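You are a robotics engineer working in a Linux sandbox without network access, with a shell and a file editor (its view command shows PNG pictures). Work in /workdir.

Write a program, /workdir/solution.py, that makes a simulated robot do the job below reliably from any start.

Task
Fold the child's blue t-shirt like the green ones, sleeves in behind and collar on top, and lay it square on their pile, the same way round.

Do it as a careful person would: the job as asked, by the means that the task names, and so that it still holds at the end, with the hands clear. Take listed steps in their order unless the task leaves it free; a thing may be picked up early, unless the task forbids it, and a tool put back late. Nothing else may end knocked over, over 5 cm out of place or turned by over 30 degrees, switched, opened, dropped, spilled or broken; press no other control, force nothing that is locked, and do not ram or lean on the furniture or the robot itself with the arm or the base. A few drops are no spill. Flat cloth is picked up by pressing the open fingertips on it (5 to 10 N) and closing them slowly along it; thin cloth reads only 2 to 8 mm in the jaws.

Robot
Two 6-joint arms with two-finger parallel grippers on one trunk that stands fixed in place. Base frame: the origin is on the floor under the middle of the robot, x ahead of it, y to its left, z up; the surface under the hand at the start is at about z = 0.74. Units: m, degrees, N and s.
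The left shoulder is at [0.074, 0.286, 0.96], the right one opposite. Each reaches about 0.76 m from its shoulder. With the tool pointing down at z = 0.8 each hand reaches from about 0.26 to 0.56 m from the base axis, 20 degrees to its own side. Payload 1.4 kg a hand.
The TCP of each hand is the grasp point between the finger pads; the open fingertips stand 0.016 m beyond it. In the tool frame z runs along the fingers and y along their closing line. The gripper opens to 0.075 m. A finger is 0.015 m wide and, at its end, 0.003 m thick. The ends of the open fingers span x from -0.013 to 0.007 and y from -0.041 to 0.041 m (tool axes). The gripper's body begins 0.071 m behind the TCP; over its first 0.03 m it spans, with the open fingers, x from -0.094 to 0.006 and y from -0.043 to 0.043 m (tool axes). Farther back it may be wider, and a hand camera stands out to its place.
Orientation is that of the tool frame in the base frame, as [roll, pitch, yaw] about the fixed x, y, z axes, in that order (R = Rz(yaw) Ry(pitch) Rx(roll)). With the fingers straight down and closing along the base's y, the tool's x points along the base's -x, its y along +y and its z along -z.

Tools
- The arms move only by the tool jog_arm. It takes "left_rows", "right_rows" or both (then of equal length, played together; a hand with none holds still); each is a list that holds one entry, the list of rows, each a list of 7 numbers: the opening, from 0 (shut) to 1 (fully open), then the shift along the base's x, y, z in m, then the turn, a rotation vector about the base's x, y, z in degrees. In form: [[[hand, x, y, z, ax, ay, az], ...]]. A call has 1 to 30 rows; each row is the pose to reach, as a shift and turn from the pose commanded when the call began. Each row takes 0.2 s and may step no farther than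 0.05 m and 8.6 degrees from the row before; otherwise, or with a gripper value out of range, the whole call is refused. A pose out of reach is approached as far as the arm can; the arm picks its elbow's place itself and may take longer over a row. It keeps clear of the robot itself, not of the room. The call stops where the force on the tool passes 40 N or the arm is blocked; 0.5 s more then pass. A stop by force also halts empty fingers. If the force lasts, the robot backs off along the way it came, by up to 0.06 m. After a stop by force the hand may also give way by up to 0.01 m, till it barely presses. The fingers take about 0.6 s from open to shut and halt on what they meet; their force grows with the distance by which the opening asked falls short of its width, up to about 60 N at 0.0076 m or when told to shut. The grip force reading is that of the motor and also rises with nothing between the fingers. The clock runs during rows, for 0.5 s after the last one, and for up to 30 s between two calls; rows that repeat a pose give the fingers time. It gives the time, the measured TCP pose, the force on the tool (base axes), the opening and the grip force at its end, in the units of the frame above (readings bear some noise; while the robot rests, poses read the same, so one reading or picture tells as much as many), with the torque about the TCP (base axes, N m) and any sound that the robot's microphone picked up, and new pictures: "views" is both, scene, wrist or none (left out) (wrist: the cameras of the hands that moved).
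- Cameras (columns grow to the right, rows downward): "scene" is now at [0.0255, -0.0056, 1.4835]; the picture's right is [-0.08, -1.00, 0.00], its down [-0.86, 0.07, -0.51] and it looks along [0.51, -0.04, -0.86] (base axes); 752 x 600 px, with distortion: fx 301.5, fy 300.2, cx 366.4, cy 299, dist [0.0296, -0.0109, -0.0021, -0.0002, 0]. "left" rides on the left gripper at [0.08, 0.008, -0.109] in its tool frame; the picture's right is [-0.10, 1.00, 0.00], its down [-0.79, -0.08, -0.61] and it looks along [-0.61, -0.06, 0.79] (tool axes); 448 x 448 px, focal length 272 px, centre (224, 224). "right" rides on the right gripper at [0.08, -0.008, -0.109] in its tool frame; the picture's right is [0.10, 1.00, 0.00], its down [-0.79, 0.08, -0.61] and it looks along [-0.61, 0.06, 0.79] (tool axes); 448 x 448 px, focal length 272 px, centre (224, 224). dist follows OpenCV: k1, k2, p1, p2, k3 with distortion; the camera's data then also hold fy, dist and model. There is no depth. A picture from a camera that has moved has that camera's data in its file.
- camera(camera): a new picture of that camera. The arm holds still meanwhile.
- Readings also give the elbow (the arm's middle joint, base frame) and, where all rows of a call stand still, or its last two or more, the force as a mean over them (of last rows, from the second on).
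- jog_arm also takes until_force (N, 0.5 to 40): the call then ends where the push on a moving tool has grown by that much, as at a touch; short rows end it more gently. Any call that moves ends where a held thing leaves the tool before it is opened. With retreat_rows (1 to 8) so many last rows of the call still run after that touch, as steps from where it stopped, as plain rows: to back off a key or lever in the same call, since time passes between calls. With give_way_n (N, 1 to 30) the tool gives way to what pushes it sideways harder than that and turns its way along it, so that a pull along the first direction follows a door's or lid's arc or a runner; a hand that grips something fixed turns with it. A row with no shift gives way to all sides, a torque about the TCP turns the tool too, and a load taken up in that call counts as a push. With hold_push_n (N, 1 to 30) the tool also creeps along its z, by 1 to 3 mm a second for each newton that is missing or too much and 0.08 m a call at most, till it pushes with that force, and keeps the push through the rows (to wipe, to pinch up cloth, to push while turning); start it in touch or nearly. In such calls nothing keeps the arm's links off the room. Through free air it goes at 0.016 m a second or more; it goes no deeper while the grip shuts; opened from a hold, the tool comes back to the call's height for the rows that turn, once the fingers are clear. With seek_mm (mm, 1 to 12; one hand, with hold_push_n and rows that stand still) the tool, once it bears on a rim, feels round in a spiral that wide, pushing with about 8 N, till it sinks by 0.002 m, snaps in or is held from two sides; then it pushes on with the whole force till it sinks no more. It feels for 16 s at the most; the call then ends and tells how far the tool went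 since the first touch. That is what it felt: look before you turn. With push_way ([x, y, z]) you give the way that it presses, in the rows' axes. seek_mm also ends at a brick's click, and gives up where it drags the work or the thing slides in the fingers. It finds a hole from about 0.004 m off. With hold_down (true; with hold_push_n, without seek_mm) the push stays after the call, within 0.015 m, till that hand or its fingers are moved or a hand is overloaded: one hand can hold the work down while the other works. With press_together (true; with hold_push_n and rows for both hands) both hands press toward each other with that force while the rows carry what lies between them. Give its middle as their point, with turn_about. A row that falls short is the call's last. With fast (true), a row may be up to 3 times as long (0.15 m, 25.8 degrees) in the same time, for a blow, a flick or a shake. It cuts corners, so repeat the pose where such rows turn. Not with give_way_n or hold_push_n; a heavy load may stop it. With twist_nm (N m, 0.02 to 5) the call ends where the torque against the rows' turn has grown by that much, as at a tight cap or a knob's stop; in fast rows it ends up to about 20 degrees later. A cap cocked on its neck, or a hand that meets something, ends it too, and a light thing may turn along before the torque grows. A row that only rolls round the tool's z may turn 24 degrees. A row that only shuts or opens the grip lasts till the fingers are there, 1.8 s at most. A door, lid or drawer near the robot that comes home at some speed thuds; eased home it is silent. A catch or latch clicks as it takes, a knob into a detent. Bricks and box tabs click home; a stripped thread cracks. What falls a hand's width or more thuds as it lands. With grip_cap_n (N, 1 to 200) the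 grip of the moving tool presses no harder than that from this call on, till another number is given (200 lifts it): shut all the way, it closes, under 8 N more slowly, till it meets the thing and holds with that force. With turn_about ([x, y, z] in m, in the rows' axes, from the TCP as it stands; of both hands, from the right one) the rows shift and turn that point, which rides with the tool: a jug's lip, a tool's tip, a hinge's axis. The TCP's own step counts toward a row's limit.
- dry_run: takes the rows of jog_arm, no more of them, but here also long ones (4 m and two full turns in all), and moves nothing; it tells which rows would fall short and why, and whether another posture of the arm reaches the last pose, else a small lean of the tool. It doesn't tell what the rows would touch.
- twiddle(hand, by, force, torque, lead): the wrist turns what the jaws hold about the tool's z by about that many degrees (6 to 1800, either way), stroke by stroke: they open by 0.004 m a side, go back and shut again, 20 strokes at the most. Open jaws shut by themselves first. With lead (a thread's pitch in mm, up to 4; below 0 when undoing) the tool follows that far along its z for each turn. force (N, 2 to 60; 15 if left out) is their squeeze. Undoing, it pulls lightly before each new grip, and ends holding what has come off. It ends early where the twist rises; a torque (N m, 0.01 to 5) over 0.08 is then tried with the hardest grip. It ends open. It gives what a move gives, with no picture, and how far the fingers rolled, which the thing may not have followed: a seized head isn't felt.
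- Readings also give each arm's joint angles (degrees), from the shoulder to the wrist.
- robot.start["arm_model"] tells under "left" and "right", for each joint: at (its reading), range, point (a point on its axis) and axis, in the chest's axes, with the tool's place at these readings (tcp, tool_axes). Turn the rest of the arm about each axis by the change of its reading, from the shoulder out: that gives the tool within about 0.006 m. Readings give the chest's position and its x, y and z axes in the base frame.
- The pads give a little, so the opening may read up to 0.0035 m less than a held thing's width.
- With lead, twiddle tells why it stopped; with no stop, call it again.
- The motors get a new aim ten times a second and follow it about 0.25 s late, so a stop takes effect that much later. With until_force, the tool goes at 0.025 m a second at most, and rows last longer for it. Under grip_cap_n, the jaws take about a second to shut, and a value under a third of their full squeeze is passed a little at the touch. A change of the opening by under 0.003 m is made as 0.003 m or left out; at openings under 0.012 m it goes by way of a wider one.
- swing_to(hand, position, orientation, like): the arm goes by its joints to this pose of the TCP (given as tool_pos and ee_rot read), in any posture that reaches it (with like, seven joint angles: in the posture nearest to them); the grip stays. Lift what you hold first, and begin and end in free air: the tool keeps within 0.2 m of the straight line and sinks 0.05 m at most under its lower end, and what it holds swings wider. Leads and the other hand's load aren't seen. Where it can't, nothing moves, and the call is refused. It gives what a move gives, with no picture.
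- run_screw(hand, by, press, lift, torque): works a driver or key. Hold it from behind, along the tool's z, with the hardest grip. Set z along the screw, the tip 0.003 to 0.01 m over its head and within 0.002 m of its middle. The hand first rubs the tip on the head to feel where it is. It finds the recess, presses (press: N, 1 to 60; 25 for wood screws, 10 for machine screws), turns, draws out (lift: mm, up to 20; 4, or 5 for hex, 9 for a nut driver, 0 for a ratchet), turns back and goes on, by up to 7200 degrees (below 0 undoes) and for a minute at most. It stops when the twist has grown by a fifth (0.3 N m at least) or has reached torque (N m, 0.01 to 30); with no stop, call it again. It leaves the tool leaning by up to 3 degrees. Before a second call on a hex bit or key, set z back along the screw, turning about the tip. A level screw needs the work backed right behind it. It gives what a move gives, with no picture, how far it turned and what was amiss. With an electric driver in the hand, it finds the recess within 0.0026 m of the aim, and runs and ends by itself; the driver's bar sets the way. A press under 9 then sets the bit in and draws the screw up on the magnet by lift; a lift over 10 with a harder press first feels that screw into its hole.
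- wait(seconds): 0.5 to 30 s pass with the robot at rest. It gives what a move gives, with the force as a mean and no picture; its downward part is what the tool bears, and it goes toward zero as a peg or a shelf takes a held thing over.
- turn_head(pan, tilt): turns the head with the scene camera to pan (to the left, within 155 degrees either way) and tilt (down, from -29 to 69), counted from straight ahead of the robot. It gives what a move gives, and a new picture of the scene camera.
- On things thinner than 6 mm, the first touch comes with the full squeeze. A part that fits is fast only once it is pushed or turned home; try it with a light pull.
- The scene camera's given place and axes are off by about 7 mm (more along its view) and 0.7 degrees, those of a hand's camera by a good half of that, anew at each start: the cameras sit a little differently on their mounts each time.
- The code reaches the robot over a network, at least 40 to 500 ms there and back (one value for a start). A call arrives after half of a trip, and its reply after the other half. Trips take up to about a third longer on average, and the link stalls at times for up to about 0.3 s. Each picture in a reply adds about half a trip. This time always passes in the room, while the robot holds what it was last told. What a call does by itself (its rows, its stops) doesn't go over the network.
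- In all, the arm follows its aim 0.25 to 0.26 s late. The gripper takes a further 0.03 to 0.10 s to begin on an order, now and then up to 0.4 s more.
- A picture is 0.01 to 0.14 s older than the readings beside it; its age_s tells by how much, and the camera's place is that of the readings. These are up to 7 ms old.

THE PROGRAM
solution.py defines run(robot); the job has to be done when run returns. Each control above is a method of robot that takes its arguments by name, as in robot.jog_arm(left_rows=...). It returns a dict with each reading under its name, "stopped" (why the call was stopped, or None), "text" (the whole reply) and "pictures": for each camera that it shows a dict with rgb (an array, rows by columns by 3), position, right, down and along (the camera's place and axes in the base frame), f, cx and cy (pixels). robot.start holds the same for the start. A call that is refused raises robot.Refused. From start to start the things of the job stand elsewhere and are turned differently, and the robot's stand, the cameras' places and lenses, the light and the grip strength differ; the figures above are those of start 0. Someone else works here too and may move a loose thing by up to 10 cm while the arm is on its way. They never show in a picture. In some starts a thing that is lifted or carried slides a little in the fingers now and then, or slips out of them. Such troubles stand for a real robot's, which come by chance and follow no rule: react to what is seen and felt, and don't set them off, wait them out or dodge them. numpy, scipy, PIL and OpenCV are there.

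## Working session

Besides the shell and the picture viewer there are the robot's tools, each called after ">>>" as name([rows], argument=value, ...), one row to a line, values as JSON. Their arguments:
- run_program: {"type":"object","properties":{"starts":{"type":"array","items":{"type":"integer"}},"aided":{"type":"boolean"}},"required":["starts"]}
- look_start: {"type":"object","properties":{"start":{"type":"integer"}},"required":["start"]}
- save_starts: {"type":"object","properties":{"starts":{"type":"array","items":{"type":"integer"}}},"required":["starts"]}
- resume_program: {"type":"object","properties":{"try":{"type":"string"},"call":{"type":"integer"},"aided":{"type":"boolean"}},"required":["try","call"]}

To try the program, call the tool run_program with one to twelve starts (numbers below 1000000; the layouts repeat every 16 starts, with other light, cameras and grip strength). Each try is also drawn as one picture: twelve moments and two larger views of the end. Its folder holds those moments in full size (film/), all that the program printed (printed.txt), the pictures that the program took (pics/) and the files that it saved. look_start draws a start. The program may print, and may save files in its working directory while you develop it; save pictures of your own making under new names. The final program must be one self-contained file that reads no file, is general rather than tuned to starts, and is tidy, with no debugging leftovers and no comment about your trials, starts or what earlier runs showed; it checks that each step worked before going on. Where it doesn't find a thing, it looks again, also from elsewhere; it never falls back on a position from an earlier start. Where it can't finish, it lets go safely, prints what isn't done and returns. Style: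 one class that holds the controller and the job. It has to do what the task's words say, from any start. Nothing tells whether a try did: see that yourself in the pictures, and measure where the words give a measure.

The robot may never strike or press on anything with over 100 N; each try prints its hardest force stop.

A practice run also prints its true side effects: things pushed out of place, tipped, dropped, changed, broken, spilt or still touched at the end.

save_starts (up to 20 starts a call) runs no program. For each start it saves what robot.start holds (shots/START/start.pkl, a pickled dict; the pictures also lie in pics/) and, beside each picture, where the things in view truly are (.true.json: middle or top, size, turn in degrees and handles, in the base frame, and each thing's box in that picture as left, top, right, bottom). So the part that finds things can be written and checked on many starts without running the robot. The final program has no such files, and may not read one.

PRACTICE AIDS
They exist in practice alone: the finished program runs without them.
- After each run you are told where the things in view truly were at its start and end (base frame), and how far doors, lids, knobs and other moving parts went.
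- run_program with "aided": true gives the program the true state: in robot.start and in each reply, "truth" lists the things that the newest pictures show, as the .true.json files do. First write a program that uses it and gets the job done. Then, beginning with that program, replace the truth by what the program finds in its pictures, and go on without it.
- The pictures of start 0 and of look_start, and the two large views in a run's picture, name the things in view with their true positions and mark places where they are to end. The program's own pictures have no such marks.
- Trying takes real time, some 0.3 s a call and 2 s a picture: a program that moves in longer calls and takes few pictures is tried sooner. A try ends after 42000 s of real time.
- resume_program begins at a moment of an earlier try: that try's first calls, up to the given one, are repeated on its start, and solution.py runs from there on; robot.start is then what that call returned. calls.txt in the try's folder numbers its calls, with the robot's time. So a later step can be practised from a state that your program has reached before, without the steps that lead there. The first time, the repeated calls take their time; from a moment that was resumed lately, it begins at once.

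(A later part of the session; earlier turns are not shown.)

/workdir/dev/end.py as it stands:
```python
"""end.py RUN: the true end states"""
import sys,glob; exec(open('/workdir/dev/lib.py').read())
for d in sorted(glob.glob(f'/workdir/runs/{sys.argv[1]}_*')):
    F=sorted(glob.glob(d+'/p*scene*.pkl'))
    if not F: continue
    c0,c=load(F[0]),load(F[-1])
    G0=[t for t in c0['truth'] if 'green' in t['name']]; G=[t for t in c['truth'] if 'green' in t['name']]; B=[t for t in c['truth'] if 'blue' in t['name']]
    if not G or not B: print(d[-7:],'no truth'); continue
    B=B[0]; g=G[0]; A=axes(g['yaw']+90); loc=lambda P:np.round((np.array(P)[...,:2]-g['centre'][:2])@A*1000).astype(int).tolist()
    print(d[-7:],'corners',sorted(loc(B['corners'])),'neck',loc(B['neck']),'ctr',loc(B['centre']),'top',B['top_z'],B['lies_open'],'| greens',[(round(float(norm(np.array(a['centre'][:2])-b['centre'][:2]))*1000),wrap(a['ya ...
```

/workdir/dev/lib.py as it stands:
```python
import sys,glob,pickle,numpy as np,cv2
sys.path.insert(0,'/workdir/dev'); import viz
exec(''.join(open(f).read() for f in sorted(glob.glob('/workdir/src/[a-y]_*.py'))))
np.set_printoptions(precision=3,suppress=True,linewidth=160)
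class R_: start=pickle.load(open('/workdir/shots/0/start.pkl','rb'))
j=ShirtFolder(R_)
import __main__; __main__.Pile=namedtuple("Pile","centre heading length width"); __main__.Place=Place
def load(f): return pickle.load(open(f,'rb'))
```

>>> run_program(starts=[80,81,82,83,84,85,86,88,89,93,94,95], aided=true)

```text
start 80: the program ran to its end; ended at 371 s after 198 calls; force stops 0; side effects: none; picture: runs/042_start80/film.png
truly, at the start (base frame, m): blue t-shirt middle [0.461, -0.023, 0.766], its own corners (two of the hem, then the upper outer ends) [[0.478, -0.031, 0.741], [0.449, 0.029, 0.741], [0.431, 0.067, 0.745], [0.52, -0.102, 0.741]], the middle of its top edge [0.471, 0.092, 0.741], 24% lying open; folded green t-shirt middle [0.497, -0.509, 0.771], turned -76.0 degrees; folded green t-shirt middle [0.496, -0.5, 0.75], turned -78.0 degrees
truly, at the end (base frame, m): blue t-shirt middle [0.499, -0.507, 0.794], its own corners (two of the hem, then the upper outer ends) [[0.559, -0.51, 0.787], [0.564, -0.501, 0.791], [0.555, -0.533, 0.791], [0.461, -0.428, 0.783]], the middle of its top edge [0.608, -0.46, 0.783], 29% lying open; folded green t-shirt middle [0.507, -0.499, 0.771], turned -72.0 degrees; folded green t-shirt middle [0.511, -0.494, 0.75], turned -74.0 degrees

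start 81: the program ran to its end; ended at 779 s after 413 calls; force stops 0; side effects: none; picture: runs/042_start81/film.png
truly, at the start (base frame, m): blue t-shirt middle [0.412, -0.279, 0.766], its own corners (two of the hem, then the upper outer ends) [[0.421, -0.296, 0.741], [0.435, -0.23, 0.741], [0.443, -0.189, 0.745], [0.412, -0.378, 0.741]], the middle of its top edge [0.49, -0.194, 0.741], 24% lying open; folded green t-shirt middle [0.137, -0.625, 0.771], turned -134.0 degrees; folded green t-shirt middle [0.138, -0.622, 0.75], turned -137.0 degrees
truly, at the end (base frame, m): blue t-shirt middle [0.582, -0.217, 0.755], its own corners (two of the hem, then the upper outer ends) [[0.652, -0.157, 0.756], [0.673, -0.189, 0.755], [0.582, -0.267, 0.75], [0.543, -0.177, 0.749]], the middle of its top edge [0.669, -0.164, 0.75], 28% lying open; folded green t-shirt middle [0.137, -0.625, 0.771], turned -134.0 degrees; folded green t-shirt middle [0.138, -0.622, 0.75], turned -137.0 degrees

start 82: the program ran to its end; ended at 435 s after 192 calls; force stops 0; side effects: none; picture: runs/042_start82/film.png
truly, at the start (base frame, m): blue t-shirt middle [0.554, -0.13, 0.766], its own corners (two of the hem, then the upper outer ends) [[0.568, -0.143, 0.741], [0.559, -0.077, 0.741], [0.553, -0.035, 0.745], [0.586, -0.224, 0.741]], the middle of its top edge [0.599, -0.024, 0.741], 24% lying open; folded green t-shirt middle [0.497, -0.482, 0.771], turned -81.0 degrees; folded green t-shirt middle [0.497, -0.474, 0.75], turned -84.0 degrees
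truly, at the end (base frame, m): blue t-shirt middle [0.49, -0.481, 0.794], its own corners (two of the hem, then the upper outer ends) [[0.562, -0.465, 0.788], [0.555, -0.474, 0.795], [0.522, -0.454, 0.797], [0.478, -0.398, 0.793]], the middle of its top edge [0.603, -0.451, 0.775], 30% lying open; folded green t-shirt middle [0.487, -0.484, 0.771], turned -78.0 degrees; folded green t-shirt middle [0.496, -0.476, 0.75], turned -81.0 degrees

start 83: the program ran to its end; ended at 546 s after 281 calls; force stops 15, the hardest at 64 N; side effects: none; picture: runs/042_start83/film.png
truly, at the start (base frame, m): blue t-shirt middle [0.488, 0.094, 0.766], its own corners (two of the hem, then the upper outer ends) [[0.507, 0.095, 0.741], [0.452, 0.134, 0.741], [0.418, 0.158, 0.745], [0.579, 0.054, 0.741]], the middle of its top edge [0.441, 0.199, 0.741], 24% lying open; folded green t-shirt middle [0.537, -0.32, 0.771], turned -96.0 degrees; folded green t-shirt middle [0.536, -0.322, 0.75], turned -98.0 degrees
truly, at the end (base frame, m): blue t-shirt middle [0.492, -0.309, 0.796], its own corners (two of the hem, then the upper outer ends) [[0.554, -0.297, 0.787], [0.557, -0.316, 0.798], [0.521, -0.37, 0.793], [0.538, -0.347, 0.805]], the middle of its top edge [0.609, -0.295, 0.783], 26% lying open; folded green t-shirt middle [0.507, -0.312, 0.771], turned -90.0 degrees; folded green t-shirt middle [0.507, -0.311, 0.75], turned -93.0 degrees

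start 84: the program ran to its end; ended at 344 s after 190 calls; force stops 0; side effects: none; picture: runs/042_start84/film.png
truly, at the start (base frame, m): blue t-shirt middle [0.497, 0.095, 0.766], its own corners (two of the hem, then the upper outer ends) [[0.516, 0.095, 0.741], [0.462, 0.136, 0.741], [0.429, 0.161, 0.745], [0.586, 0.052, 0.741]], the middle of its top edge [0.453, 0.201, 0.741], 24% lying open; folded green t-shirt middle [0.49, -0.296, 0.771], turned -93.0 degrees; folded green t-shirt middle [0.488, -0.296, 0.75], turned -96.0 degrees
truly, at the end (base frame, m): blue t-shirt middle [0.467, -0.296, 0.796], its own corners (two of the hem, then the upper outer ends) [[0.535, -0.288, 0.789], [0.497, -0.304, 0.788], [0.507, -0.332, 0.791], [0.484, -0.323, 0.812]], the middle of its top edge [0.581, -0.276, 0.783], 28% lying open; folded green t-shirt middle [0.488, -0.291, 0.771], turned -89.0 degrees; folded green t-shirt middle [0.487, -0.288, 0.75], turned -92.0 degrees

start 85: the program ran to its end; ended at 1050 s after 448 calls; force stops 0; side effects: guest pile was pushed out of place; picture: runs/042_start85/film.png
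truly, at the start (base frame, m): blue t-shirt middle [0.461, 0.237, 0.766], its own corners (two of the hem, then the upper outer ends) [[0.477, 0.247, 0.741], [0.411, 0.257, 0.741], [0.369, 0.263, 0.745], [0.56, 0.242, 0.741]], the middle of its top edge [0.372, 0.31, 0.741], 24% lying open; folded green t-shirt middle [0.667, -0.056, 0.771], turned -16.0 degrees
truly, at the end (base frame, m): blue t-shirt middle [0.822, -0.128, 0.752], its own corners (two of the hem, then the upper outer ends) [[0.751, -0.276, 0.742], [0.951, -0.232, 0.742], [0.901, 0.054, 0.763], [0.785, -0.153, 0.741]], the middle of its top edge [0.794, -0.013, 0.755], 41% lying open; folded green t-shirt middle [0.717, -0.05, 0.771], turned 23.0 degrees; folded green t-shirt middle [0.693, -0.032, 0.75], turned 24.0 degrees

start 86: the program ran to its end; ended at 360 s after 171 calls; force stops 0; side effects: none; picture: runs/042_start86/film.png
truly, at the start (base frame, m): blue t-shirt middle [0.497, -0.086, 0.766], its own corners (two of the hem, then the upper outer ends) [[0.516, -0.085, 0.741], [0.461, -0.046, 0.741], [0.427, -0.022, 0.745], [0.588, -0.126, 0.741]], the middle of its top edge [0.45, 0.019, 0.741], 24% lying open; folded green t-shirt middle [0.505, -0.413, 0.771], turned -108.0 degrees; folded green t-shirt middle [0.503, -0.409, 0.75], turned -110.0 degrees
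truly, at the end (base frame, m): blue t-shirt middle [0.467, -0.404, 0.795], its own corners (two of the hem, then the upper outer ends) [[0.537, -0.406, 0.791], [0.531, -0.427, 0.795], [0.474, -0.485, 0.8], [0.476, -0.391, 0.786]], the middle of its top edge [0.584, -0.427, 0.783], 29% lying open; folded green t-shirt middle [0.493, -0.405, 0.771], turned -101.0 degrees; folded green t-shirt middle [0.492, -0.406, 0.75], turned -104.0 degrees

start 88: the program ran to its end; ended at 365 s after 181 calls; force stops 0; side effects: none; picture: runs/042_start88/film.png
truly, at the start (base frame, m): blue t-shirt middle [0.513, -0.131, 0.766], its own corners (two of the hem, then the upper outer ends) [[0.531, -0.136, 0.741], [0.491, -0.083, 0.741], [0.465, -0.049, 0.745], [0.588, -0.196, 0.741]], the middle of its top edge [0.499, -0.017, 0.741], 24% lying open; folded green t-shirt middle [0.503, -0.494, 0.771], turned -92.0 degrees; folded green t-shirt middle [0.501, -0.493, 0.75], turned -94.0 degrees
truly, at the end (base frame, m): blue t-shirt middle [0.48, -0.492, 0.794], its own corners (two of the hem, then the upper outer ends) [[0.552, -0.483, 0.792], [0.529, -0.49, 0.797], [0.517, -0.551, 0.793], [0.467, -0.471, 0.792]], the middle of its top edge [0.601, -0.49, 0.784], 30% lying open; folded green t-shirt middle [0.498, -0.492, 0.771], turned -89.0 degrees; folded green t-shirt middle [0.499, -0.49, 0.75], turned -92.0 degrees

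start 89: the program ran to its end; ended at 751 s after 312 calls; force stops 0; side effects: none; picture: runs/042_start89/film.png
truly, at the start (base frame, m): blue t-shirt middle [0.454, -0.022, 0.766], its own corners (two of the hem, then the upper outer ends) [[0.472, -0.027, 0.741], [0.432, 0.027, 0.741], [0.407, 0.06, 0.745], [0.527, -0.089, 0.741]], the middle of its top edge [0.442, 0.092, 0.741], 24% lying open; folded green t-shirt middle [0.462, -0.37, 0.771], turned -86.0 degrees; folded green t-shirt middle [0.462, -0.365, 0.75], turned -89.0 degrees
truly, at the end (base frame, m): blue t-shirt middle [0.473, -0.366, 0.795], its own corners (two of the hem, then the upper outer ends) [[0.554, -0.329, 0.791], [0.535, -0.359, 0.792], [0.54, -0.477, 0.763], [0.475, -0.299, 0.794]], the middle of its top edge [0.577, -0.327, 0.776], 29% lying open; folded green t-shirt middle [0.454, -0.38, 0.771], turned -84.0 degrees; folded green t-shirt middle [0.481, -0.365, 0.75], turned -86.0 degrees

start 93: the program ran to its end; ended at 821 s after 396 calls; force stops 0; side effects: none; picture: runs/042_start93/film.png
truly, at the start (base frame, m): blue t-shirt middle [0.436, 0.221, 0.766], its own corners (two of the hem, then the upper outer ends) [[0.451, 0.21, 0.741], [0.434, 0.275, 0.741], [0.423, 0.316, 0.745], [0.478, 0.132, 0.741]], the middle of its top edge [0.468, 0.332, 0.741], 24% lying open; folded green t-shirt middle [0.538, -0.224, 0.771], turned -66.0 degrees; folded green t-shirt middle [0.535, -0.222, 0.75], turned -69.0 degrees
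truly, at the end (base frame, m): blue t-shirt middle [0.522, -0.217, 0.795], its own corners (two of the hem, then the upper outer ends) [[0.583, -0.193, 0.796], [0.565, -0.188, 0.798], [0.574, -0.204, 0.807], [0.575, -0.202, 0.798]], the middle of its top edge [0.629, -0.173, 0.783], 29% lying open; folded green t-shirt middle [0.534, -0.211, 0.771], turned -67.0 degrees; folded green t-shirt middle [0.533, -0.207, 0.75], turned -70.0 degrees

start 94: the program ran to its end; ended at 555 s after 255 calls; force stops 0; side effects: none; picture: runs/042_start94/film.png
truly, at the start (base frame, m): blue t-shirt middle [0.441, -0.004, 0.766], its own corners (two of the hem, then the upper outer ends) [[0.458, -0.014, 0.741], [0.434, 0.049, 0.741], [0.419, 0.088, 0.745], [0.494, -0.088, 0.741]], the middle of its top edge [0.461, 0.109, 0.741], 24% lying open; folded green t-shirt middle [0.424, -0.464, 0.771], turned -77.0 degrees; folded green t-shirt middle [0.423, -0.455, 0.75], turned -80.0 degrees
truly, at the end (base frame, m): blue t-shirt middle [0.43, -0.484, 0.794], its own corners (two of the hem, then the upper outer ends) [[0.5, -0.469, 0.787], [0.505, -0.48, 0.795], [0.466, -0.51, 0.791], [0.441, -0.5, 0.803]], the middle of its top edge [0.542, -0.435, 0.783], 29% lying open; folded green t-shirt middle [0.438, -0.455, 0.771], turned -73.0 degrees; folded green t-shirt middle [0.436, -0.452, 0.75], turned -78.0 degrees

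start 95: the program ran to its end; ended at 389 s after 188 calls; force stops 0; side effects: none; picture: runs/042_start95/film.png
truly, at the start (base frame, m): blue t-shirt middle [0.456, -0.132, 0.766], its own corners (two of the hem, then the upper outer ends) [[0.472, -0.143, 0.741], [0.45, -0.079, 0.741], [0.437, -0.039, 0.745], [0.505, -0.218, 0.741]], the middle of its top edge [0.48, -0.02, 0.741], 24% lying open; folded green t-shirt middle [0.498, -0.471, 0.771], turned -72.0 degrees; folded green t-shirt middle [0.496, -0.465, 0.75], turned -74.0 degrees
truly, at the end (base frame, m): blue t-shirt middle [0.488, -0.48, 0.793], its own corners (two of the hem, then the upper outer ends) [[0.549, -0.438, 0.79], [0.566, -0.473, 0.79], [0.551, -0.56, 0.779], [0.449, -0.415, 0.796]], the middle of its top edge [0.597, -0.431, 0.783], 30% lying open; folded green t-shirt middle [0.499, -0.475, 0.771], turned -69.0 degrees; folded green t-shirt middle [0.498, -0.473, 0.75], turned -71.0 degrees
```

```bash
cd /workdir && for d in runs/042_*; do echo "== $d: $(grep -c TURN_OVER $d/log.txt) turns; $(grep -E '^(TURN_OVER|FIT_FLAT|FOLD_SIDES|FOLD_COLLAR|FLAW|STACKED_FLAW|ATTEMPT|STACK |DRAW_ON|RETURN_PILE|DRAG_IN|Not done|Trace)' $d/log.txt | sed -E 's/TURN_OVER +/t:/; s/FIT_FLAT.*, ([0-9.]+)\)/flat=\1/; s/([0-9]\.[0-9]{2})[0-9]+/\1/g; s/  +/=/' | tr '\n' ' ')"; done; python dev/ov.py 042 'stack'
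```

```text
== runs/042_start80: 3 turns; t:None t:turned t:laid flat=0.69 FOLD_SIDES=(363, 2) FOLD_COLLAR=-1.65 FLAW=0.81 DRAW_ON=True STACK=True FLAW=0.89 STACKED_FLAW=0.89 RETURN_PILE=True ATTEMPT=0.89 RETURN_PILE=True 
== runs/042_start81: 10 turns; t:None t:None t:None t:None t:turned t:laid flat=0.85 FOLD_SIDES=(312, 2) FOLD_COLLAR=23.72 FLAW=1.01 STACK=False ATTEMPT=None t:None t:None t:turned t:laid flat=0.91 FOLD_SIDES=(317, 2) FOLD_COLLAR=29.96 FLAW=1.42 STACK=False ATTEMPT=None RETURN_PILE=True Not done: the shirt does not lie folded on the pile 
== runs/042_start82: 3 turns; t:None t:turned t:laid FIT_FLAT=(([ 0.28, -0.01 ]), 1.48, np.float32(0.79)) FOLD_SIDES=(344, 2) FOLD_COLLAR=-1.75 FLAW=0.65 DRAW_ON=True STACK=True FLAW=0.68 STACKED_FLAW=0.68 RETURN_PILE=True ATTEMPT=0.68 RETURN_PILE=True 
== runs/042_start83: 3 turns; t:None t:turned t:laid flat=0.76 FOLD_SIDES=(435, 2) FOLD_COLLAR=4.23 FLAW=0.79 DRAW_ON=True STACK=True FLAW=0.88 STACKED_FLAW=0.88 RETURN_PILE=False ATTEMPT=0.88 RETURN_PILE=False Not done: the pile is not back in its place 
== runs/042_start84: 4 turns; t:None t:None t:turned t:laid FIT_FLAT=(([ 0.32, -0.03]), 6.79, np.float32(0.60)) FOLD_SIDES=(405, 2) FOLD_COLLAR=8.23 FLAW=0.56 DRAW_ON=True STACK=True FLAW=0.69 STACKED_FLAW=0.69 RETURN_PILE=True ATTEMPT=0.69 RETURN_PILE=True 
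== runs/042_start85: 20 turns; t:None t:None t:None t:laid flat=2.21 t:laid flat=1.22 t:None t:None t:None t:turned t:laid FIT_FLAT=(([0.31, 0.28]), -21.91, np.float32(0.64)) FOLD_SIDES=(367, 2) FOLD_COLLAR=-21.98 FLAW=1.06 STACK=False ATTEMPT=None t:None t:None t:None t:None t:None t:None t:laid flat=1.76 t:None t:laid flat=1.25 t:None ATTEMPT=None RETURN_PILE=False Not done: the shirt does not lie folded on the pile Not done: the pile is not back in its place 
== runs/042_start86: 3 turns; t:None t:turned t:laid flat=0.77 FOLD_SIDES=(335, 2) FOLD_COLLAR=9.36 FLAW=0.88 DRAW_ON=True STACK=True FLAW=0.80 STACKED_FLAW=0.80 RETURN_PILE=True ATTEMPT=0.80 RETURN_PILE=True 
== runs/042_start88: 3 turns; t:None t:turned t:laid FIT_FLAT=(([ 0.28, -0.   ]), -0.23, np.float32(0.50)) FOLD_SIDES=(400, 2) FOLD_COLLAR=-0.71 FLAW=0.56 DRAW_ON=True STACK=True FLAW=0.69 STACKED_FLAW=0.69 RETURN_PILE=True ATTEMPT=0.69 RETURN_PILE=True 
== runs/042_start89: 9 turns; t:None t:turned t:laid flat=1.14 t:laid flat=0.74 FOLD_SIDES=(356, 2) FOLD_COLLAR=-0.86 FLAW=1.24 ATTEMPT=None t:None t:None t:None t:laid flat=1.53 t:laid FIT_FLAT=(([ 0.29, -0.01]), 2.08, np.float32(0.74)) FOLD_SIDES=(352, 2) FOLD_COLLAR=1.54 FLAW=2.18 DRAW_ON=True STACK=True FLAW=1.59 STACKED_FLAW=1.59 RETURN_PILE=True ATTEMPT=1.59 RETURN_PILE=True Not done: the shirt does not lie neat and square on the pile 
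== runs/042_start93: 13 turns; t:None t:None t:turned t:laid flat=1.24 t:laid flat=1.33 t:laid flat=1.32 t:None t:laid flat=0.82 FOLD_SIDES=(381, 2) FOLD_COLLAR=1.48 FLAW=0.76 STACK=False ATTEMPT=None DRAG_IN=None t:None t:None t:laid flat=9.68 t:None t:laid flat=0.80 FOLD_SIDES=(386, 2) FOLD_COLLAR=-4.49 FLAW=0.62 DRAW_ON=True STACK=True FLAW=1.10 STACKED_FLAW=1.10 RETURN_PILE=True ATTEMPT=1.10 RETURN_PILE=True Not done: the shirt does not lie neat and square on the pile 
== runs/042_start94: 8 turns; t:None t:turned t:laid FIT_FLAT=(([0.30, 0.06]), -8.36, np.float32(1.16)) t:laid flat=1.33 t:laid flat=1.49 t:None t:None t:laid flat=1.10 FOLD_SIDES=(381, 2) FOLD_COLLAR=1.03 FLAW=0.95 DRAW_ON=True STACK=True FLAW=0.53 STACKED_FLAW=0.53 RETURN_PILE=True ATTEMPT=0.53 RETURN_PILE=True 
== runs/042_start95: 3 turns; t:None t:turned t:laid FIT_FLAT=(([0.27, 0.00]), 0.08, np.float32(0.61)) FOLD_SIDES=(395, 2) FOLD_COLLAR=3.47 FLAW=0.78 DRAW_ON=True STACK=True FLAW=0.75 STACKED_FLAW=0.75 RETURN_PILE=True ATTEMPT=0.75 RETURN_PILE=True 
```

View /workdir/tmp/r.png

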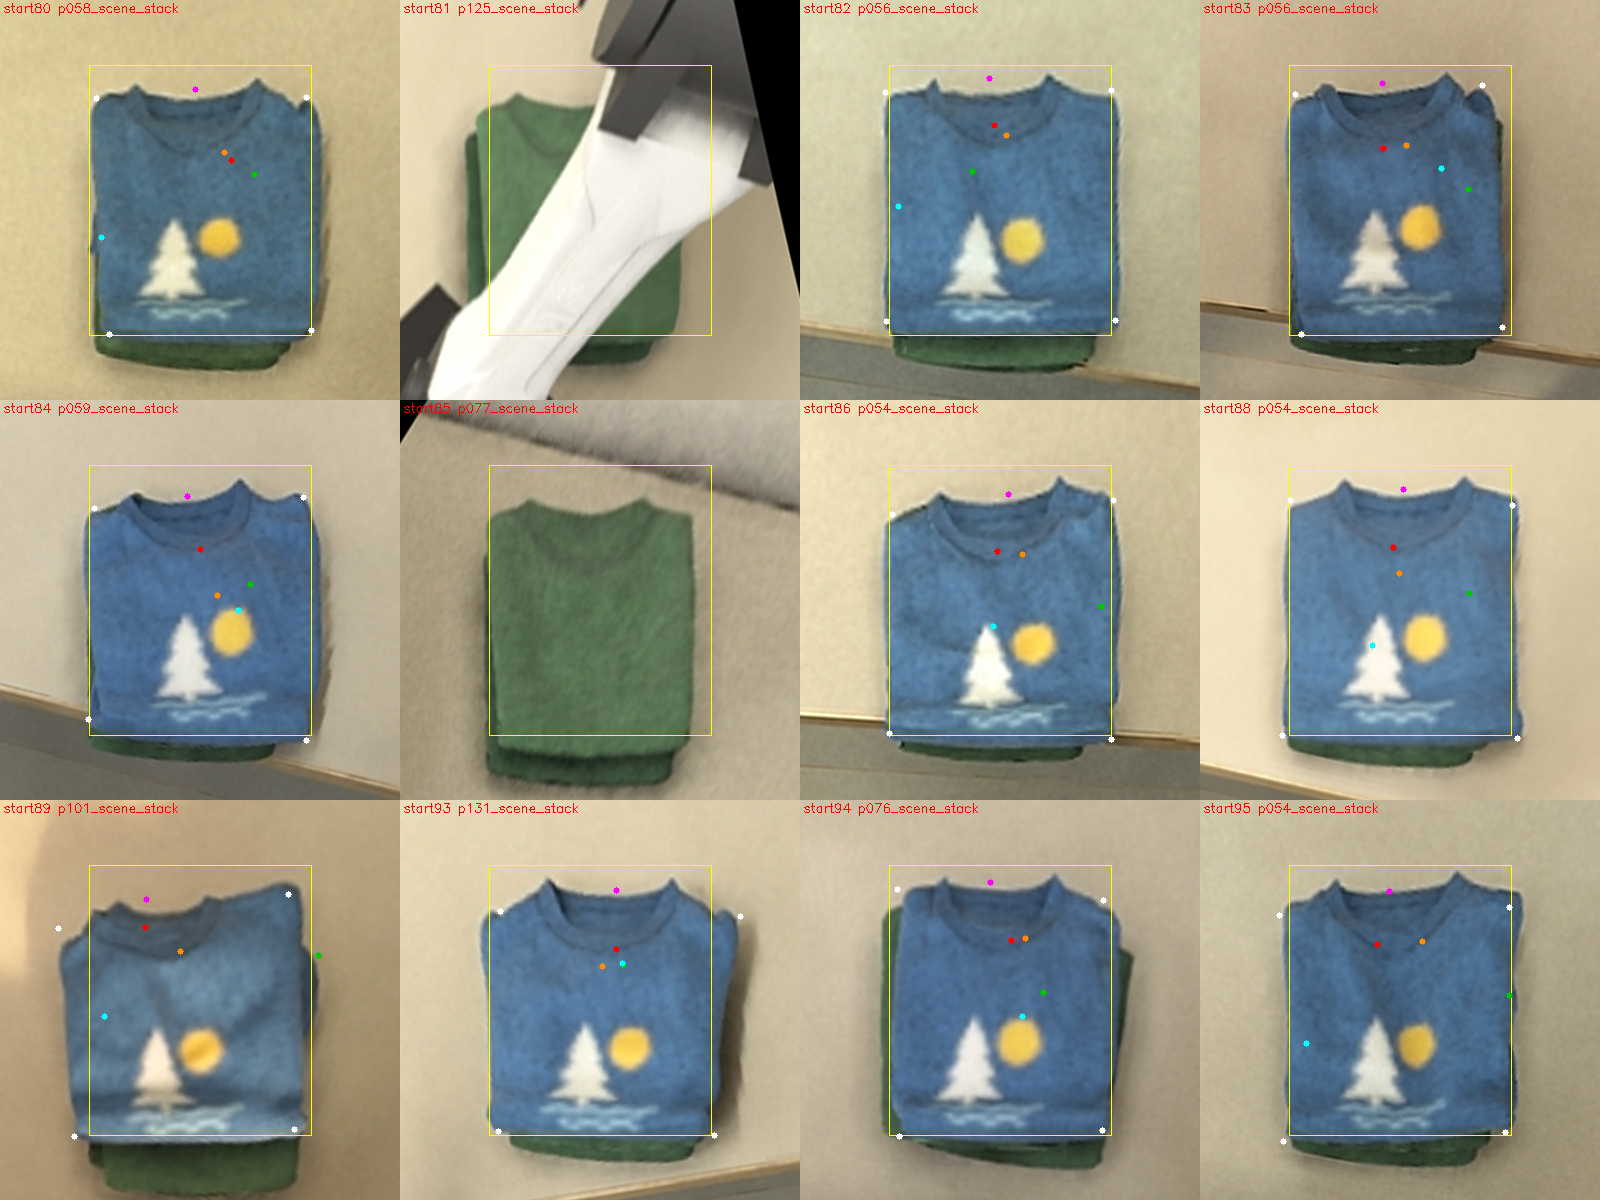

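```bash
cd /workdir && python dev/end.py 042; sed -n '/^STACKED_FLAW/,$p' runs/042_start83/log.txt | grep -v '^   pic' | cut -c1-200 | head -40; grep CAL runs/042_start83/log.txt
```

```text
start80 corners [[-104, 79], [-103, -98], [95, 94], [101, -90]] neck [108, 6] ctr [-10, -5] top 0.817 0.29 | greens [(14, 4.0), (16, 4.0)] low [5, 4] -2.0
start81 corners [[-84, 543], [-7, 730], [110, 494], [148, 677]] neck [62, 701] ctr [37, 603] top 0.784 0.28 | greens [(0, 0.0), (0, 0.0)] low [-1, 3] -3.0
start82 corners [[-93, -99], [-92, 94], [108, 97], [110, -95]] neck [120, 8] ctr [4, 2] top 0.816 0.3 | greens [(10, 3.0), (2, 3.0)] low [10, 6] -3.0
start83 corners [[-114, 81], [-104, -89], [91, 90], [103, -68]] neck [102, 17] ctr [-15, 3] top 0.817 0.26 | greens [] low [0, 1] -3.0
start84 no truth
start85 no truth
start86 corners [[-117, -91], [-113, 99], [76, 95], [87, -92]] neck [94, -4] ctr [-26, -4] top 0.816 0.29 | greens [(14, 7.0), (11, 6.0)] low [-1, -1] -3.0
start88 corners [[-113, 96], [-111, -101], [90, -93], [91, 96]] neck [103, 0] ctr [-18, 0] top 0.815 0.3 | greens [(5, 3.0), (4, 2.0)] low [1, 2] -3.0
start89 corners [[-74, 107], [-72, -80], [105, 112], [128, -81]] neck [128, 40] ctr [20, 12] top 0.816 0.29 | greens [(13, 2.0), (19, 3.0)] low [28, 12] -2.0
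start93 no truth
start94 corners [[-118, 58], [-102, -115], [90, -108], [95, 67]] neck [105, -11] ctr [-16, -25] top 0.814 0.29 | greens [(17, 4.0), (13, 2.0)] low [-1, 3] -5.0
start95 corners [[-112, 90], [-101, -96], [84, 98], [93, -98]] neck [107, 6] ctr [-12, -1] top 0.817 0.3 | greens [(4, 3.0), (8, 3.0)] low [0, 2] -2.0
STACKED_FLAW  0.8898951
SIGHT_PILE  Place(centre=([ 0.376, -0.015]), heading=10.326)
push_pile<g t=350.3 w=2849 |r [0.318 0.113 0.817] e[0 1 2] F[4 9 1] w75.1
push_pile<g t=357.9 w=2967 |r [ 0.511 -0.193  0.813] e[-2  0 -4] F[-7 -4  0] w75.1
push_pile<g t=359.1 w=2968 |r [ 0.511 -0.193  0.831] e[-1  0 -4] F[ 3  0 -3] w75.1
PUSH_PILE [Place(centre=([ 0.538, -0.325]), heading=-7.285)] Place(centre=([ 0.538, -0.325]), heading=-3.763)
rest<sight_pile t=364.1 w=2972 |r [ 0.198 -0.55   0.98 ] e[-2  0  0] F[-2  3 -2] w75.1
SIGHT_PILE  Place(centre=([ 0.511, -0.321]), heading=-0.073)
push_pile<g t=369.7 w=2978 |r [ 0.359 -0.277  0.819] e[1 0 4] F[ 1 -1  4] w75.1
push_pile<g t=372.5 w=2992 STOP=stopped in row 7 (right hand): the force on the tool passed its limit at 58 N (the readings are from after the stop); the commanded pose is now the measured one |r [ 0.
     > stops so far: 1, the hardest at 58 N
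PUSH_PILE [Place(centre=([ 0.538, -0.325]), heading=-7.285)] Place(centre=([ 0.538, -0.323]), heading=-5.843)
rest<sight_pile t=376.0 w=3003 |r [ 0.199 -0.548  0.977] e[-1  2 -3] F[-2  3 -2] w75.1
     > stops so far: 1, the hardest at 58 N
SIGHT_PILE  Place(centre=([ 0.511, -0.321]), heading=0.690)
push_pile<g t=381.2 w=3009 |r [ 0.358 -0.281  0.815] e[ 1 -2  0] F[0 0 4] w75.1
     > stops so far: 1, the hardest at 58 N
push_pile<g t=384.0 w=3012 STOP=stopped in row 7 (right hand): the force on the tool passed its limit at 62 N (the readings are from after the stop); the commanded pose is now the measured one |r [ 0.
     > stops so far: 2, the hardest at 62 N
PUSH_PILE [Place(centre=([ 0.538, -0.325]), heading=-7.285)] Place(centre=([ 0.538, -0.322]), heading=-5.550)
rest<sight_pile t=387.4 w=3015 |r [ 0.202 -0.551  0.979] e[ 2 -1 -1] F[-2  4 -4] w75.1
     > stops so far: 2, the hardest at 62 N
SIGHT_PILE  Place(centre=([ 0.512, -0.321]), heading=0.076)
push_pile<g t=393.1 w=3021 |r [ 0.36  -0.277  0.816] e[2 0 1] F[ 0 -1  2] w75.1
     > stops so far: 2, the hardest at 62 N
push_pile<g t=395.6 w=3024 STOP=stopped in row 6 (right hand): the force on the tool passed its limit at 49 N (the readings are from after the stop); the commanded pose is now the measured one |r [ 0.
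     > stops so far: 3, the hardest at 62 N
PUSH_PILE [Place(centre=([ 0.538, -0.325]), heading=-7.285)] Place(centre=([ 0.538, -0.322]), heading=-5.813)
rest<sight_pile t=399.1 w=3027 |r [ 0.201 -0.549  0.98 ] e[1 1 0] F[-3  4 -3] w75.1
     > stops so far: 3, the hardest at 62 N
SIGHT_PILE  Place(centre=([ 0.511, -0.321]), heading=0.244)
push_pile<g t=404.5 w=3033 |r [ 0.36  -0.277  0.817] e[2 1 2] F[-4  0  2] w75.1
     > stops so far: 3, the hardest at 62 N
push_pile<g t=407.4 w=3045 STOP=stopped in row 7 (right hand): the force on the tool passed its limit at 58 N (the readings are from after the stop); the commanded pose is now the measured one |r [ 0.
     > stops so far: 4, the hardest at 62 N
PUSH_PILE [Place(centre=([ 0.538, -0.325]), heading=-7.285)] Place(centre=([ 0.538, -0.322]), heading=-5.779)
rest<sight_pile t=410.9 w=3056 |r [ 0.199 -0.549  0.977] e[-1  1 -3] F[ 0  2 -2] w75.1
     > stops so far: 4, the hardest at 62 N
SIGHT_PILE  Place(centre=([ 0.512, -0.322]), heading=-0.010)
push_pile<g t=416.5 w=3063 |r [ 0.359 -0.278  0.815] e[ 1 -1  0] F[0 1 3] w75.1
CAL [ -1.081   2.539  -1.857  -8.565 -13.483   0.524] {'left': ([-0.352, -0.3  ,  0.603, -0.414,  0.703,  0.454]), 'right': ([-0.997, -0.13 ,  0.64 ,  1.128,  0.058,  4.378])}
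```

```bash
cd /workdir && grep -E '^TABLE' runs/042_start81/log.txt; sed -n '/^FOLD_SIDES/,/^ATTEMPT/p' runs/042_start81/log.txt | cut -c1-200 | head -20; echo; sed -n '/^FOLD_COLLAR/,/^ATTEMPT/p' runs/042_start85/log.txt | cut -c1-200 | head -20; echo;  sed -n '/^FOLD_COLLAR/,/^ATTEMPT/p' runs/042_start93/log.txt | sed -E 's/truth \[\[.*\]\]//' | cut -c1-200 | head -40
```

```text
TABLE (-44.0, 0.292) [ 0.322 -0.36 ] 28.08
FOLD_SIDES  (312, 2)
pinch<fold_collar t=354.1 w=3263 |l [ 0.31  -0.28   0.762] e[2 1 2] F[0 1 2] w41.5 |r [ 0.361 -0.401  0.762] e[ 1 -1  2] F[ 0 -1  1] w41.2
pinch<fold_collar t=357.1 w=3332 |l [ 0.314 -0.284  0.757] e[ 12 -16  27] F[ 2 -2  4] w3.2 |r [ 0.354 -0.393  0.746] e[3 4 8] F[ 2 -1  2] w2.9
fold_collar<g t=359.5 w=3384 |l [ 0.373 -0.253  0.891] e[ 5 -6  1] F[ 5 -8  1] w3.2 |r [ 0.425 -0.374  0.891] e[0 3 1] F[-11   4  -2] w2.6
   pic63 truth [[0.613, -0.202, 0.751], [0.648, -0.232, 0.776], [0.475, -0.352, 0.78], [0.441, -0.256, 0.783], [0.398, -0.321, 0.905]] 0.3 0.907 [([0.137, -0.625], -44.0), ([0.138, -0.622], -47.0)]
fold_collar<g t=362.4 w=3441 |l [ 0.592 -0.139  0.784] e[ 3 -3  9] F[-8  6  2] w3.2 |r [ 0.642 -0.265  0.778] e[-3  1  3] F[11 -1 -1] w2.6
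let_go<fold_collar t=368.7 w=3491 |l [0.203 0.551 0.981] e[3 1 1] F[-2 -4 -3] w22.0 |r [ 0.199 -0.551  0.976] e[-1 -1 -4] F[ 4 -5  2] w22.6
FOLD_COLLAR  23.725170002307777
   pic64 truth [[0.625, -0.203, 0.75], [0.651, -0.233, 0.769], [0.527, -0.294, 0.751], [0.518, -0.203, 0.756], [0.647, -0.209, 0.762]] 0.23 0.793 [([0.137, -0.625], -44.0), ([0.138, -0.622], -47.0)]
FLAW  1.0123783891681892
   pic65 truth [[0.625, -0.203, 0.75], [0.651, -0.233, 0.769], [0.527, -0.294, 0.751], [0.518, -0.203, 0.756], [0.647, -0.209, 0.762]] 0.23 0.793 [([0.137, -0.625], -44.0), ([0.138, -0.622], -47.0)]
   pic66 truth [[0.625, -0.203, 0.75], [0.651, -0.233, 0.769], [0.527, -0.294, 0.751], [0.518, -0.203, 0.756], [0.647, -0.209, 0.762]] 0.23 0.793 [([0.137, -0.625], -44.0), ([0.138, -0.622], -47.0)]
sight_pile<g t=371.5 w=3495 |r [ 0.48  -0.3    1.002] e[0 0 2] F[-8  0 -4] w22.6
   pic67 truth [[0.625, -0.203, 0.75], [0.651, -0.233, 0.769], [0.527, -0.294, 0.751], [0.518, -0.203, 0.756], [0.647, -0.209, 0.762]] 0.23 0.793 []
SIGHT_PILE  Place(centre=([ 0.119, -0.575]), heading=69.190)
slide_pile<g t=375.6 w=3500 |r [ 0.12  -0.574  0.804] e[1 1 2] F[-1  0  2] w74.5
SLIDE_PILE [Place(centre=([ 0.33 , -0.317]), heading=21.541)] None
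rest<sight_pile t=378.6 w=3502 |r [ 0.2   -0.548  0.982] e[0 2 2] F[ 2 -1 -2] w74.5
   pic69 truth [[0.625, -0.203, 0.75], [0.651, -0.233, 0.769], [0.527, -0.294, 0.751], [0.518, -0.203, 0.756], [0.647, -0.209, 0.762]] 0.23 0.793 [([0.137, -0.625], -44.0), ([0.138, -0.622], -47.0)]
sight_pile<g t=381.1 w=3505 |r [ 0.479 -0.299  0.997] e[-1  1 -3] F[-6 -1 -5] w74.5

FOLD_COLLAR  -21.986475737597516
   pic76 truth [[0.674, 0.128, 0.751], [0.65, 0.143, 0.762], [0.573, 0.178, 0.754], [0.603, 0.27, 0.743], [0.675, 0.142, 0.772]] 0.25 0.78 [([0.535, 0.611], 60.0), ([0.528, 0.615], 57.0)]
FLAW  1.0680995464626684
   pic77 truth [[0.674, 0.128, 0.751], [0.65, 0.143, 0.762], [0.573, 0.178, 0.754], [0.603, 0.27, 0.743], [0.675, 0.142, 0.772]] 0.25 0.78 [([0.535, 0.611], 60.0), ([0.528, 0.615], 57.0)]
   pic78 truth [[0.674, 0.128, 0.751], [0.65, 0.143, 0.762], [0.573, 0.178, 0.754], [0.603, 0.27, 0.743], [0.675, 0.142, 0.772]] 0.25 0.78 [([0.535, 0.611], 60.0), ([0.528, 0.615], 57.0)]
SIGHT_PILE  Place(centre=([0.544, 0.6  ]), heading=-28.859)
slide_pile<g t=514.1 w=4754 |l [0.544 0.601 0.804] e[0 2 2] F[-13  -8   0] w74.6
slide_pile<g t=519.8 w=4765 |l [0.357 0.247 0.777] e[9 3 7] F[5 2 2] w74.6
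SLIDE_PILE [Place(centre=([0.352, 0.253]), heading=-18.578)] Place(centre=([0.352, 0.253]), heading=-18.578)
rest<sight_pile t=522.8 w=4768 |l [0.197 0.55  0.981] e[-3  0  1] F[-2 -3 -4] w74.6
   pic80 truth [[0.674, 0.128, 0.751], [0.65, 0.143, 0.762], [0.573, 0.178, 0.754], [0.603, 0.27, 0.743], [0.675, 0.142, 0.772]] 0.25 0.78 [([0.374, 0.293], 46.0), ([0.364, 0.262], 47.0)]
SIGHT_PILE  Place(centre=([0.382, 0.252]), heading=-39.938)
slide_pile<g t=528.1 w=4773 |r [0.385 0.252 0.806] e[3 0 4] F[ -7 -13   0] w75.0
slide_pile<g t=530.4 w=4777 |r [0.365 0.267 0.791] e[10 11 21] F[-1 -4  2] w74.9
SLIDE_PILE [Place(centre=([0.352, 0.253]), heading=-18.578)] Place(centre=([0.352, 0.253]), heading=-18.578)
rest<sight_pile t=535.6 w=4782 |r [ 0.199 -0.55   0.978] e[-1  0 -2] F[-2  5 -4] w75.0
   pic82 truth [[0.674, 0.128, 0.751], [0.65, 0.143, 0.762], [0.573, 0.178, 0.754], [0.603, 0.27, 0.743], [0.675, 0.142, 0.772]] 0.25 0.78 [([0.351, 0.288], 47.0), ([0.342, 0.257], 47.0)]
SIGHT_PILE  Place(centre=([0.357, 0.247]), heading=-42.327)
slide_pile<g t=541.1 w=4787 |r [0.357 0.247 0.806] e[0 0 4] F[-4 -8  1] w75.0
slide_pile<g t=543.5 w=4792 |r [0.362 0.266 0.791] e[ 4 11 21] F[2 2 4] w75.0

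FOLD_COLLAR  1.4853875604591025
   pic67  0.29 0.78 []
FLAW  0.7644621
   pic68  0.29 0.78 []
   pic69  0.29 0.78 []
SIGHT_PILE  Place(centre=([ 0.555, -0.384]), heading=1.889)
slide_pile<g t=402.2 w=3876 |r [ 0.554 -0.382  0.805] e[-2  2  3] F[12 -2 -1] w75.1
slide_pile<g t=408.6 w=3889 |r [0.398 0.006 0.778] e[ 0 -8  8] F[-7 -8  4] w74.7
SLIDE_PILE [Place(centre=([0.398, 0.004]), heading=-0.142)] Place(centre=([0.398, 0.004]), heading=-0.142)
rest<sight_pile t=412.8 w=3893 |r [ 0.201 -0.549  0.979] e[ 1  1 -1] F[-3  6 -4] w75.1
   pic71  0.29 0.78 []
SIGHT_PILE  Place(centre=([0.4  , 0.006]), heading=14.555)
slide_pile<g t=417.2 w=3898 |l [0.402 0.007 0.804] e[2 1 2] F[ 0 -1  2] w75.1
slide_pile<g t=419.3 w=3901 |l [ 0.406 -0.001  0.781] e[ 6 -4 11] F[-2  2  2] w75.1
SLIDE_PILE [Place(centre=([0.398, 0.004]), heading=-0.142)] Place(centre=([0.398, 0.004]), heading=-0.142)
rest<sight_pile t=423.3 w=3905 |l [0.2   0.553 0.98 ] e[0 3 0] F[-2 -4 -4] w75.1
   pic73  0.29 0.78 []
SIGHT_PILE  Place(centre=([0.4  , 0.006]), heading=14.465)
slide_pile<g t=427.7 w=3909 |l [0.402 0.006 0.804] e[ 2 -1  2] F[ 4 -4  0] w75.1
slide_pile<g t=429.8 w=3913 |l [ 0.405 -0.002  0.781] e[ 7 -4 11] F[0 0 3] w74.7
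SLIDE_PILE [Place(centre=([0.398, 0.004]), heading=-0.142)] Place(centre=([0.398, 0.004]), heading=-0.142)
rest<sight_pile t=433.9 w=3918 |l [0.199 0.549 0.978] e[-1 -1 -2] F[-2 -5 -3] w75.1
   pic75  0.29 0.78 []
SIGHT_PILE  Place(centre=([0.4  , 0.007]), heading=14.443)
slide_pile<g t=438.4 w=3922 |l [0.402 0.01  0.805] e[2 3 3] F[-7  7  1] w75.1
slide_pile<g t=440.5 w=3926 |l [ 0.405 -0.     0.781] e[ 5 -3 11] F[-2  3  3] w74.7
SLIDE_PILE [Place(centre=([0.398, 0.004]), heading=-0.142)] Place(centre=([0.398, 0.004]), heading=-0.142)
rest<sight_pile t=444.7 w=3930 |l [0.199 0.549 0.982] e[-1 -1  2] F[1 4 2] w75.1
   pic77  0.29 0.78 []
SIGHT_PILE  Place(centre=([0.4  , 0.006]), heading=14.157)
slide_pile<g t=449.1 w=3934 |l [0.402 0.005 0.805] e[ 3 -1  3] F[-1  1  2] w75.1
slide_pile<g t=451.2 w=3938 |l [ 0.406 -0.001  0.781] e[ 7 -2 11] F[-3  4  2] w74.7
SLIDE_PILE [Place(centre=([0.398, 0.004]), heading=-0.142)] Place(centre=([0.398, 0.004]), heading=-0.142)
rest<sight_pile t=455.2 w=3942 |l [0.198 0.548 0.978] e[-2 -2 -2] F[-1 -5 -3] w75.1
   pic79  0.29 0.78 []
SIGHT_PILE  Place(centre=([0.399, 0.007]), heading=14.487)
slide_pile<g t=459.5 w=3946 |l [0.402 0.008 0.806] e[3 1 4] F[ 3 -3  2] w75.1
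slide_pile<g t=461.6 w=3950 |l [ 0.405 -0.001  0.781] e[ 6 -3 11] F[-2  2  4] w74.7
SLIDE_PILE [Place(centre=([0.398, 0.004]), heading=-0.142)] Place(centre=([0.398, 0.004]), heading=-0.142)
rest<sight_pile t=465.6 w=3954 |l [0.2   0.551 0.98 ] e[0 1 0] F[-2 -5 -4] w75.1
```

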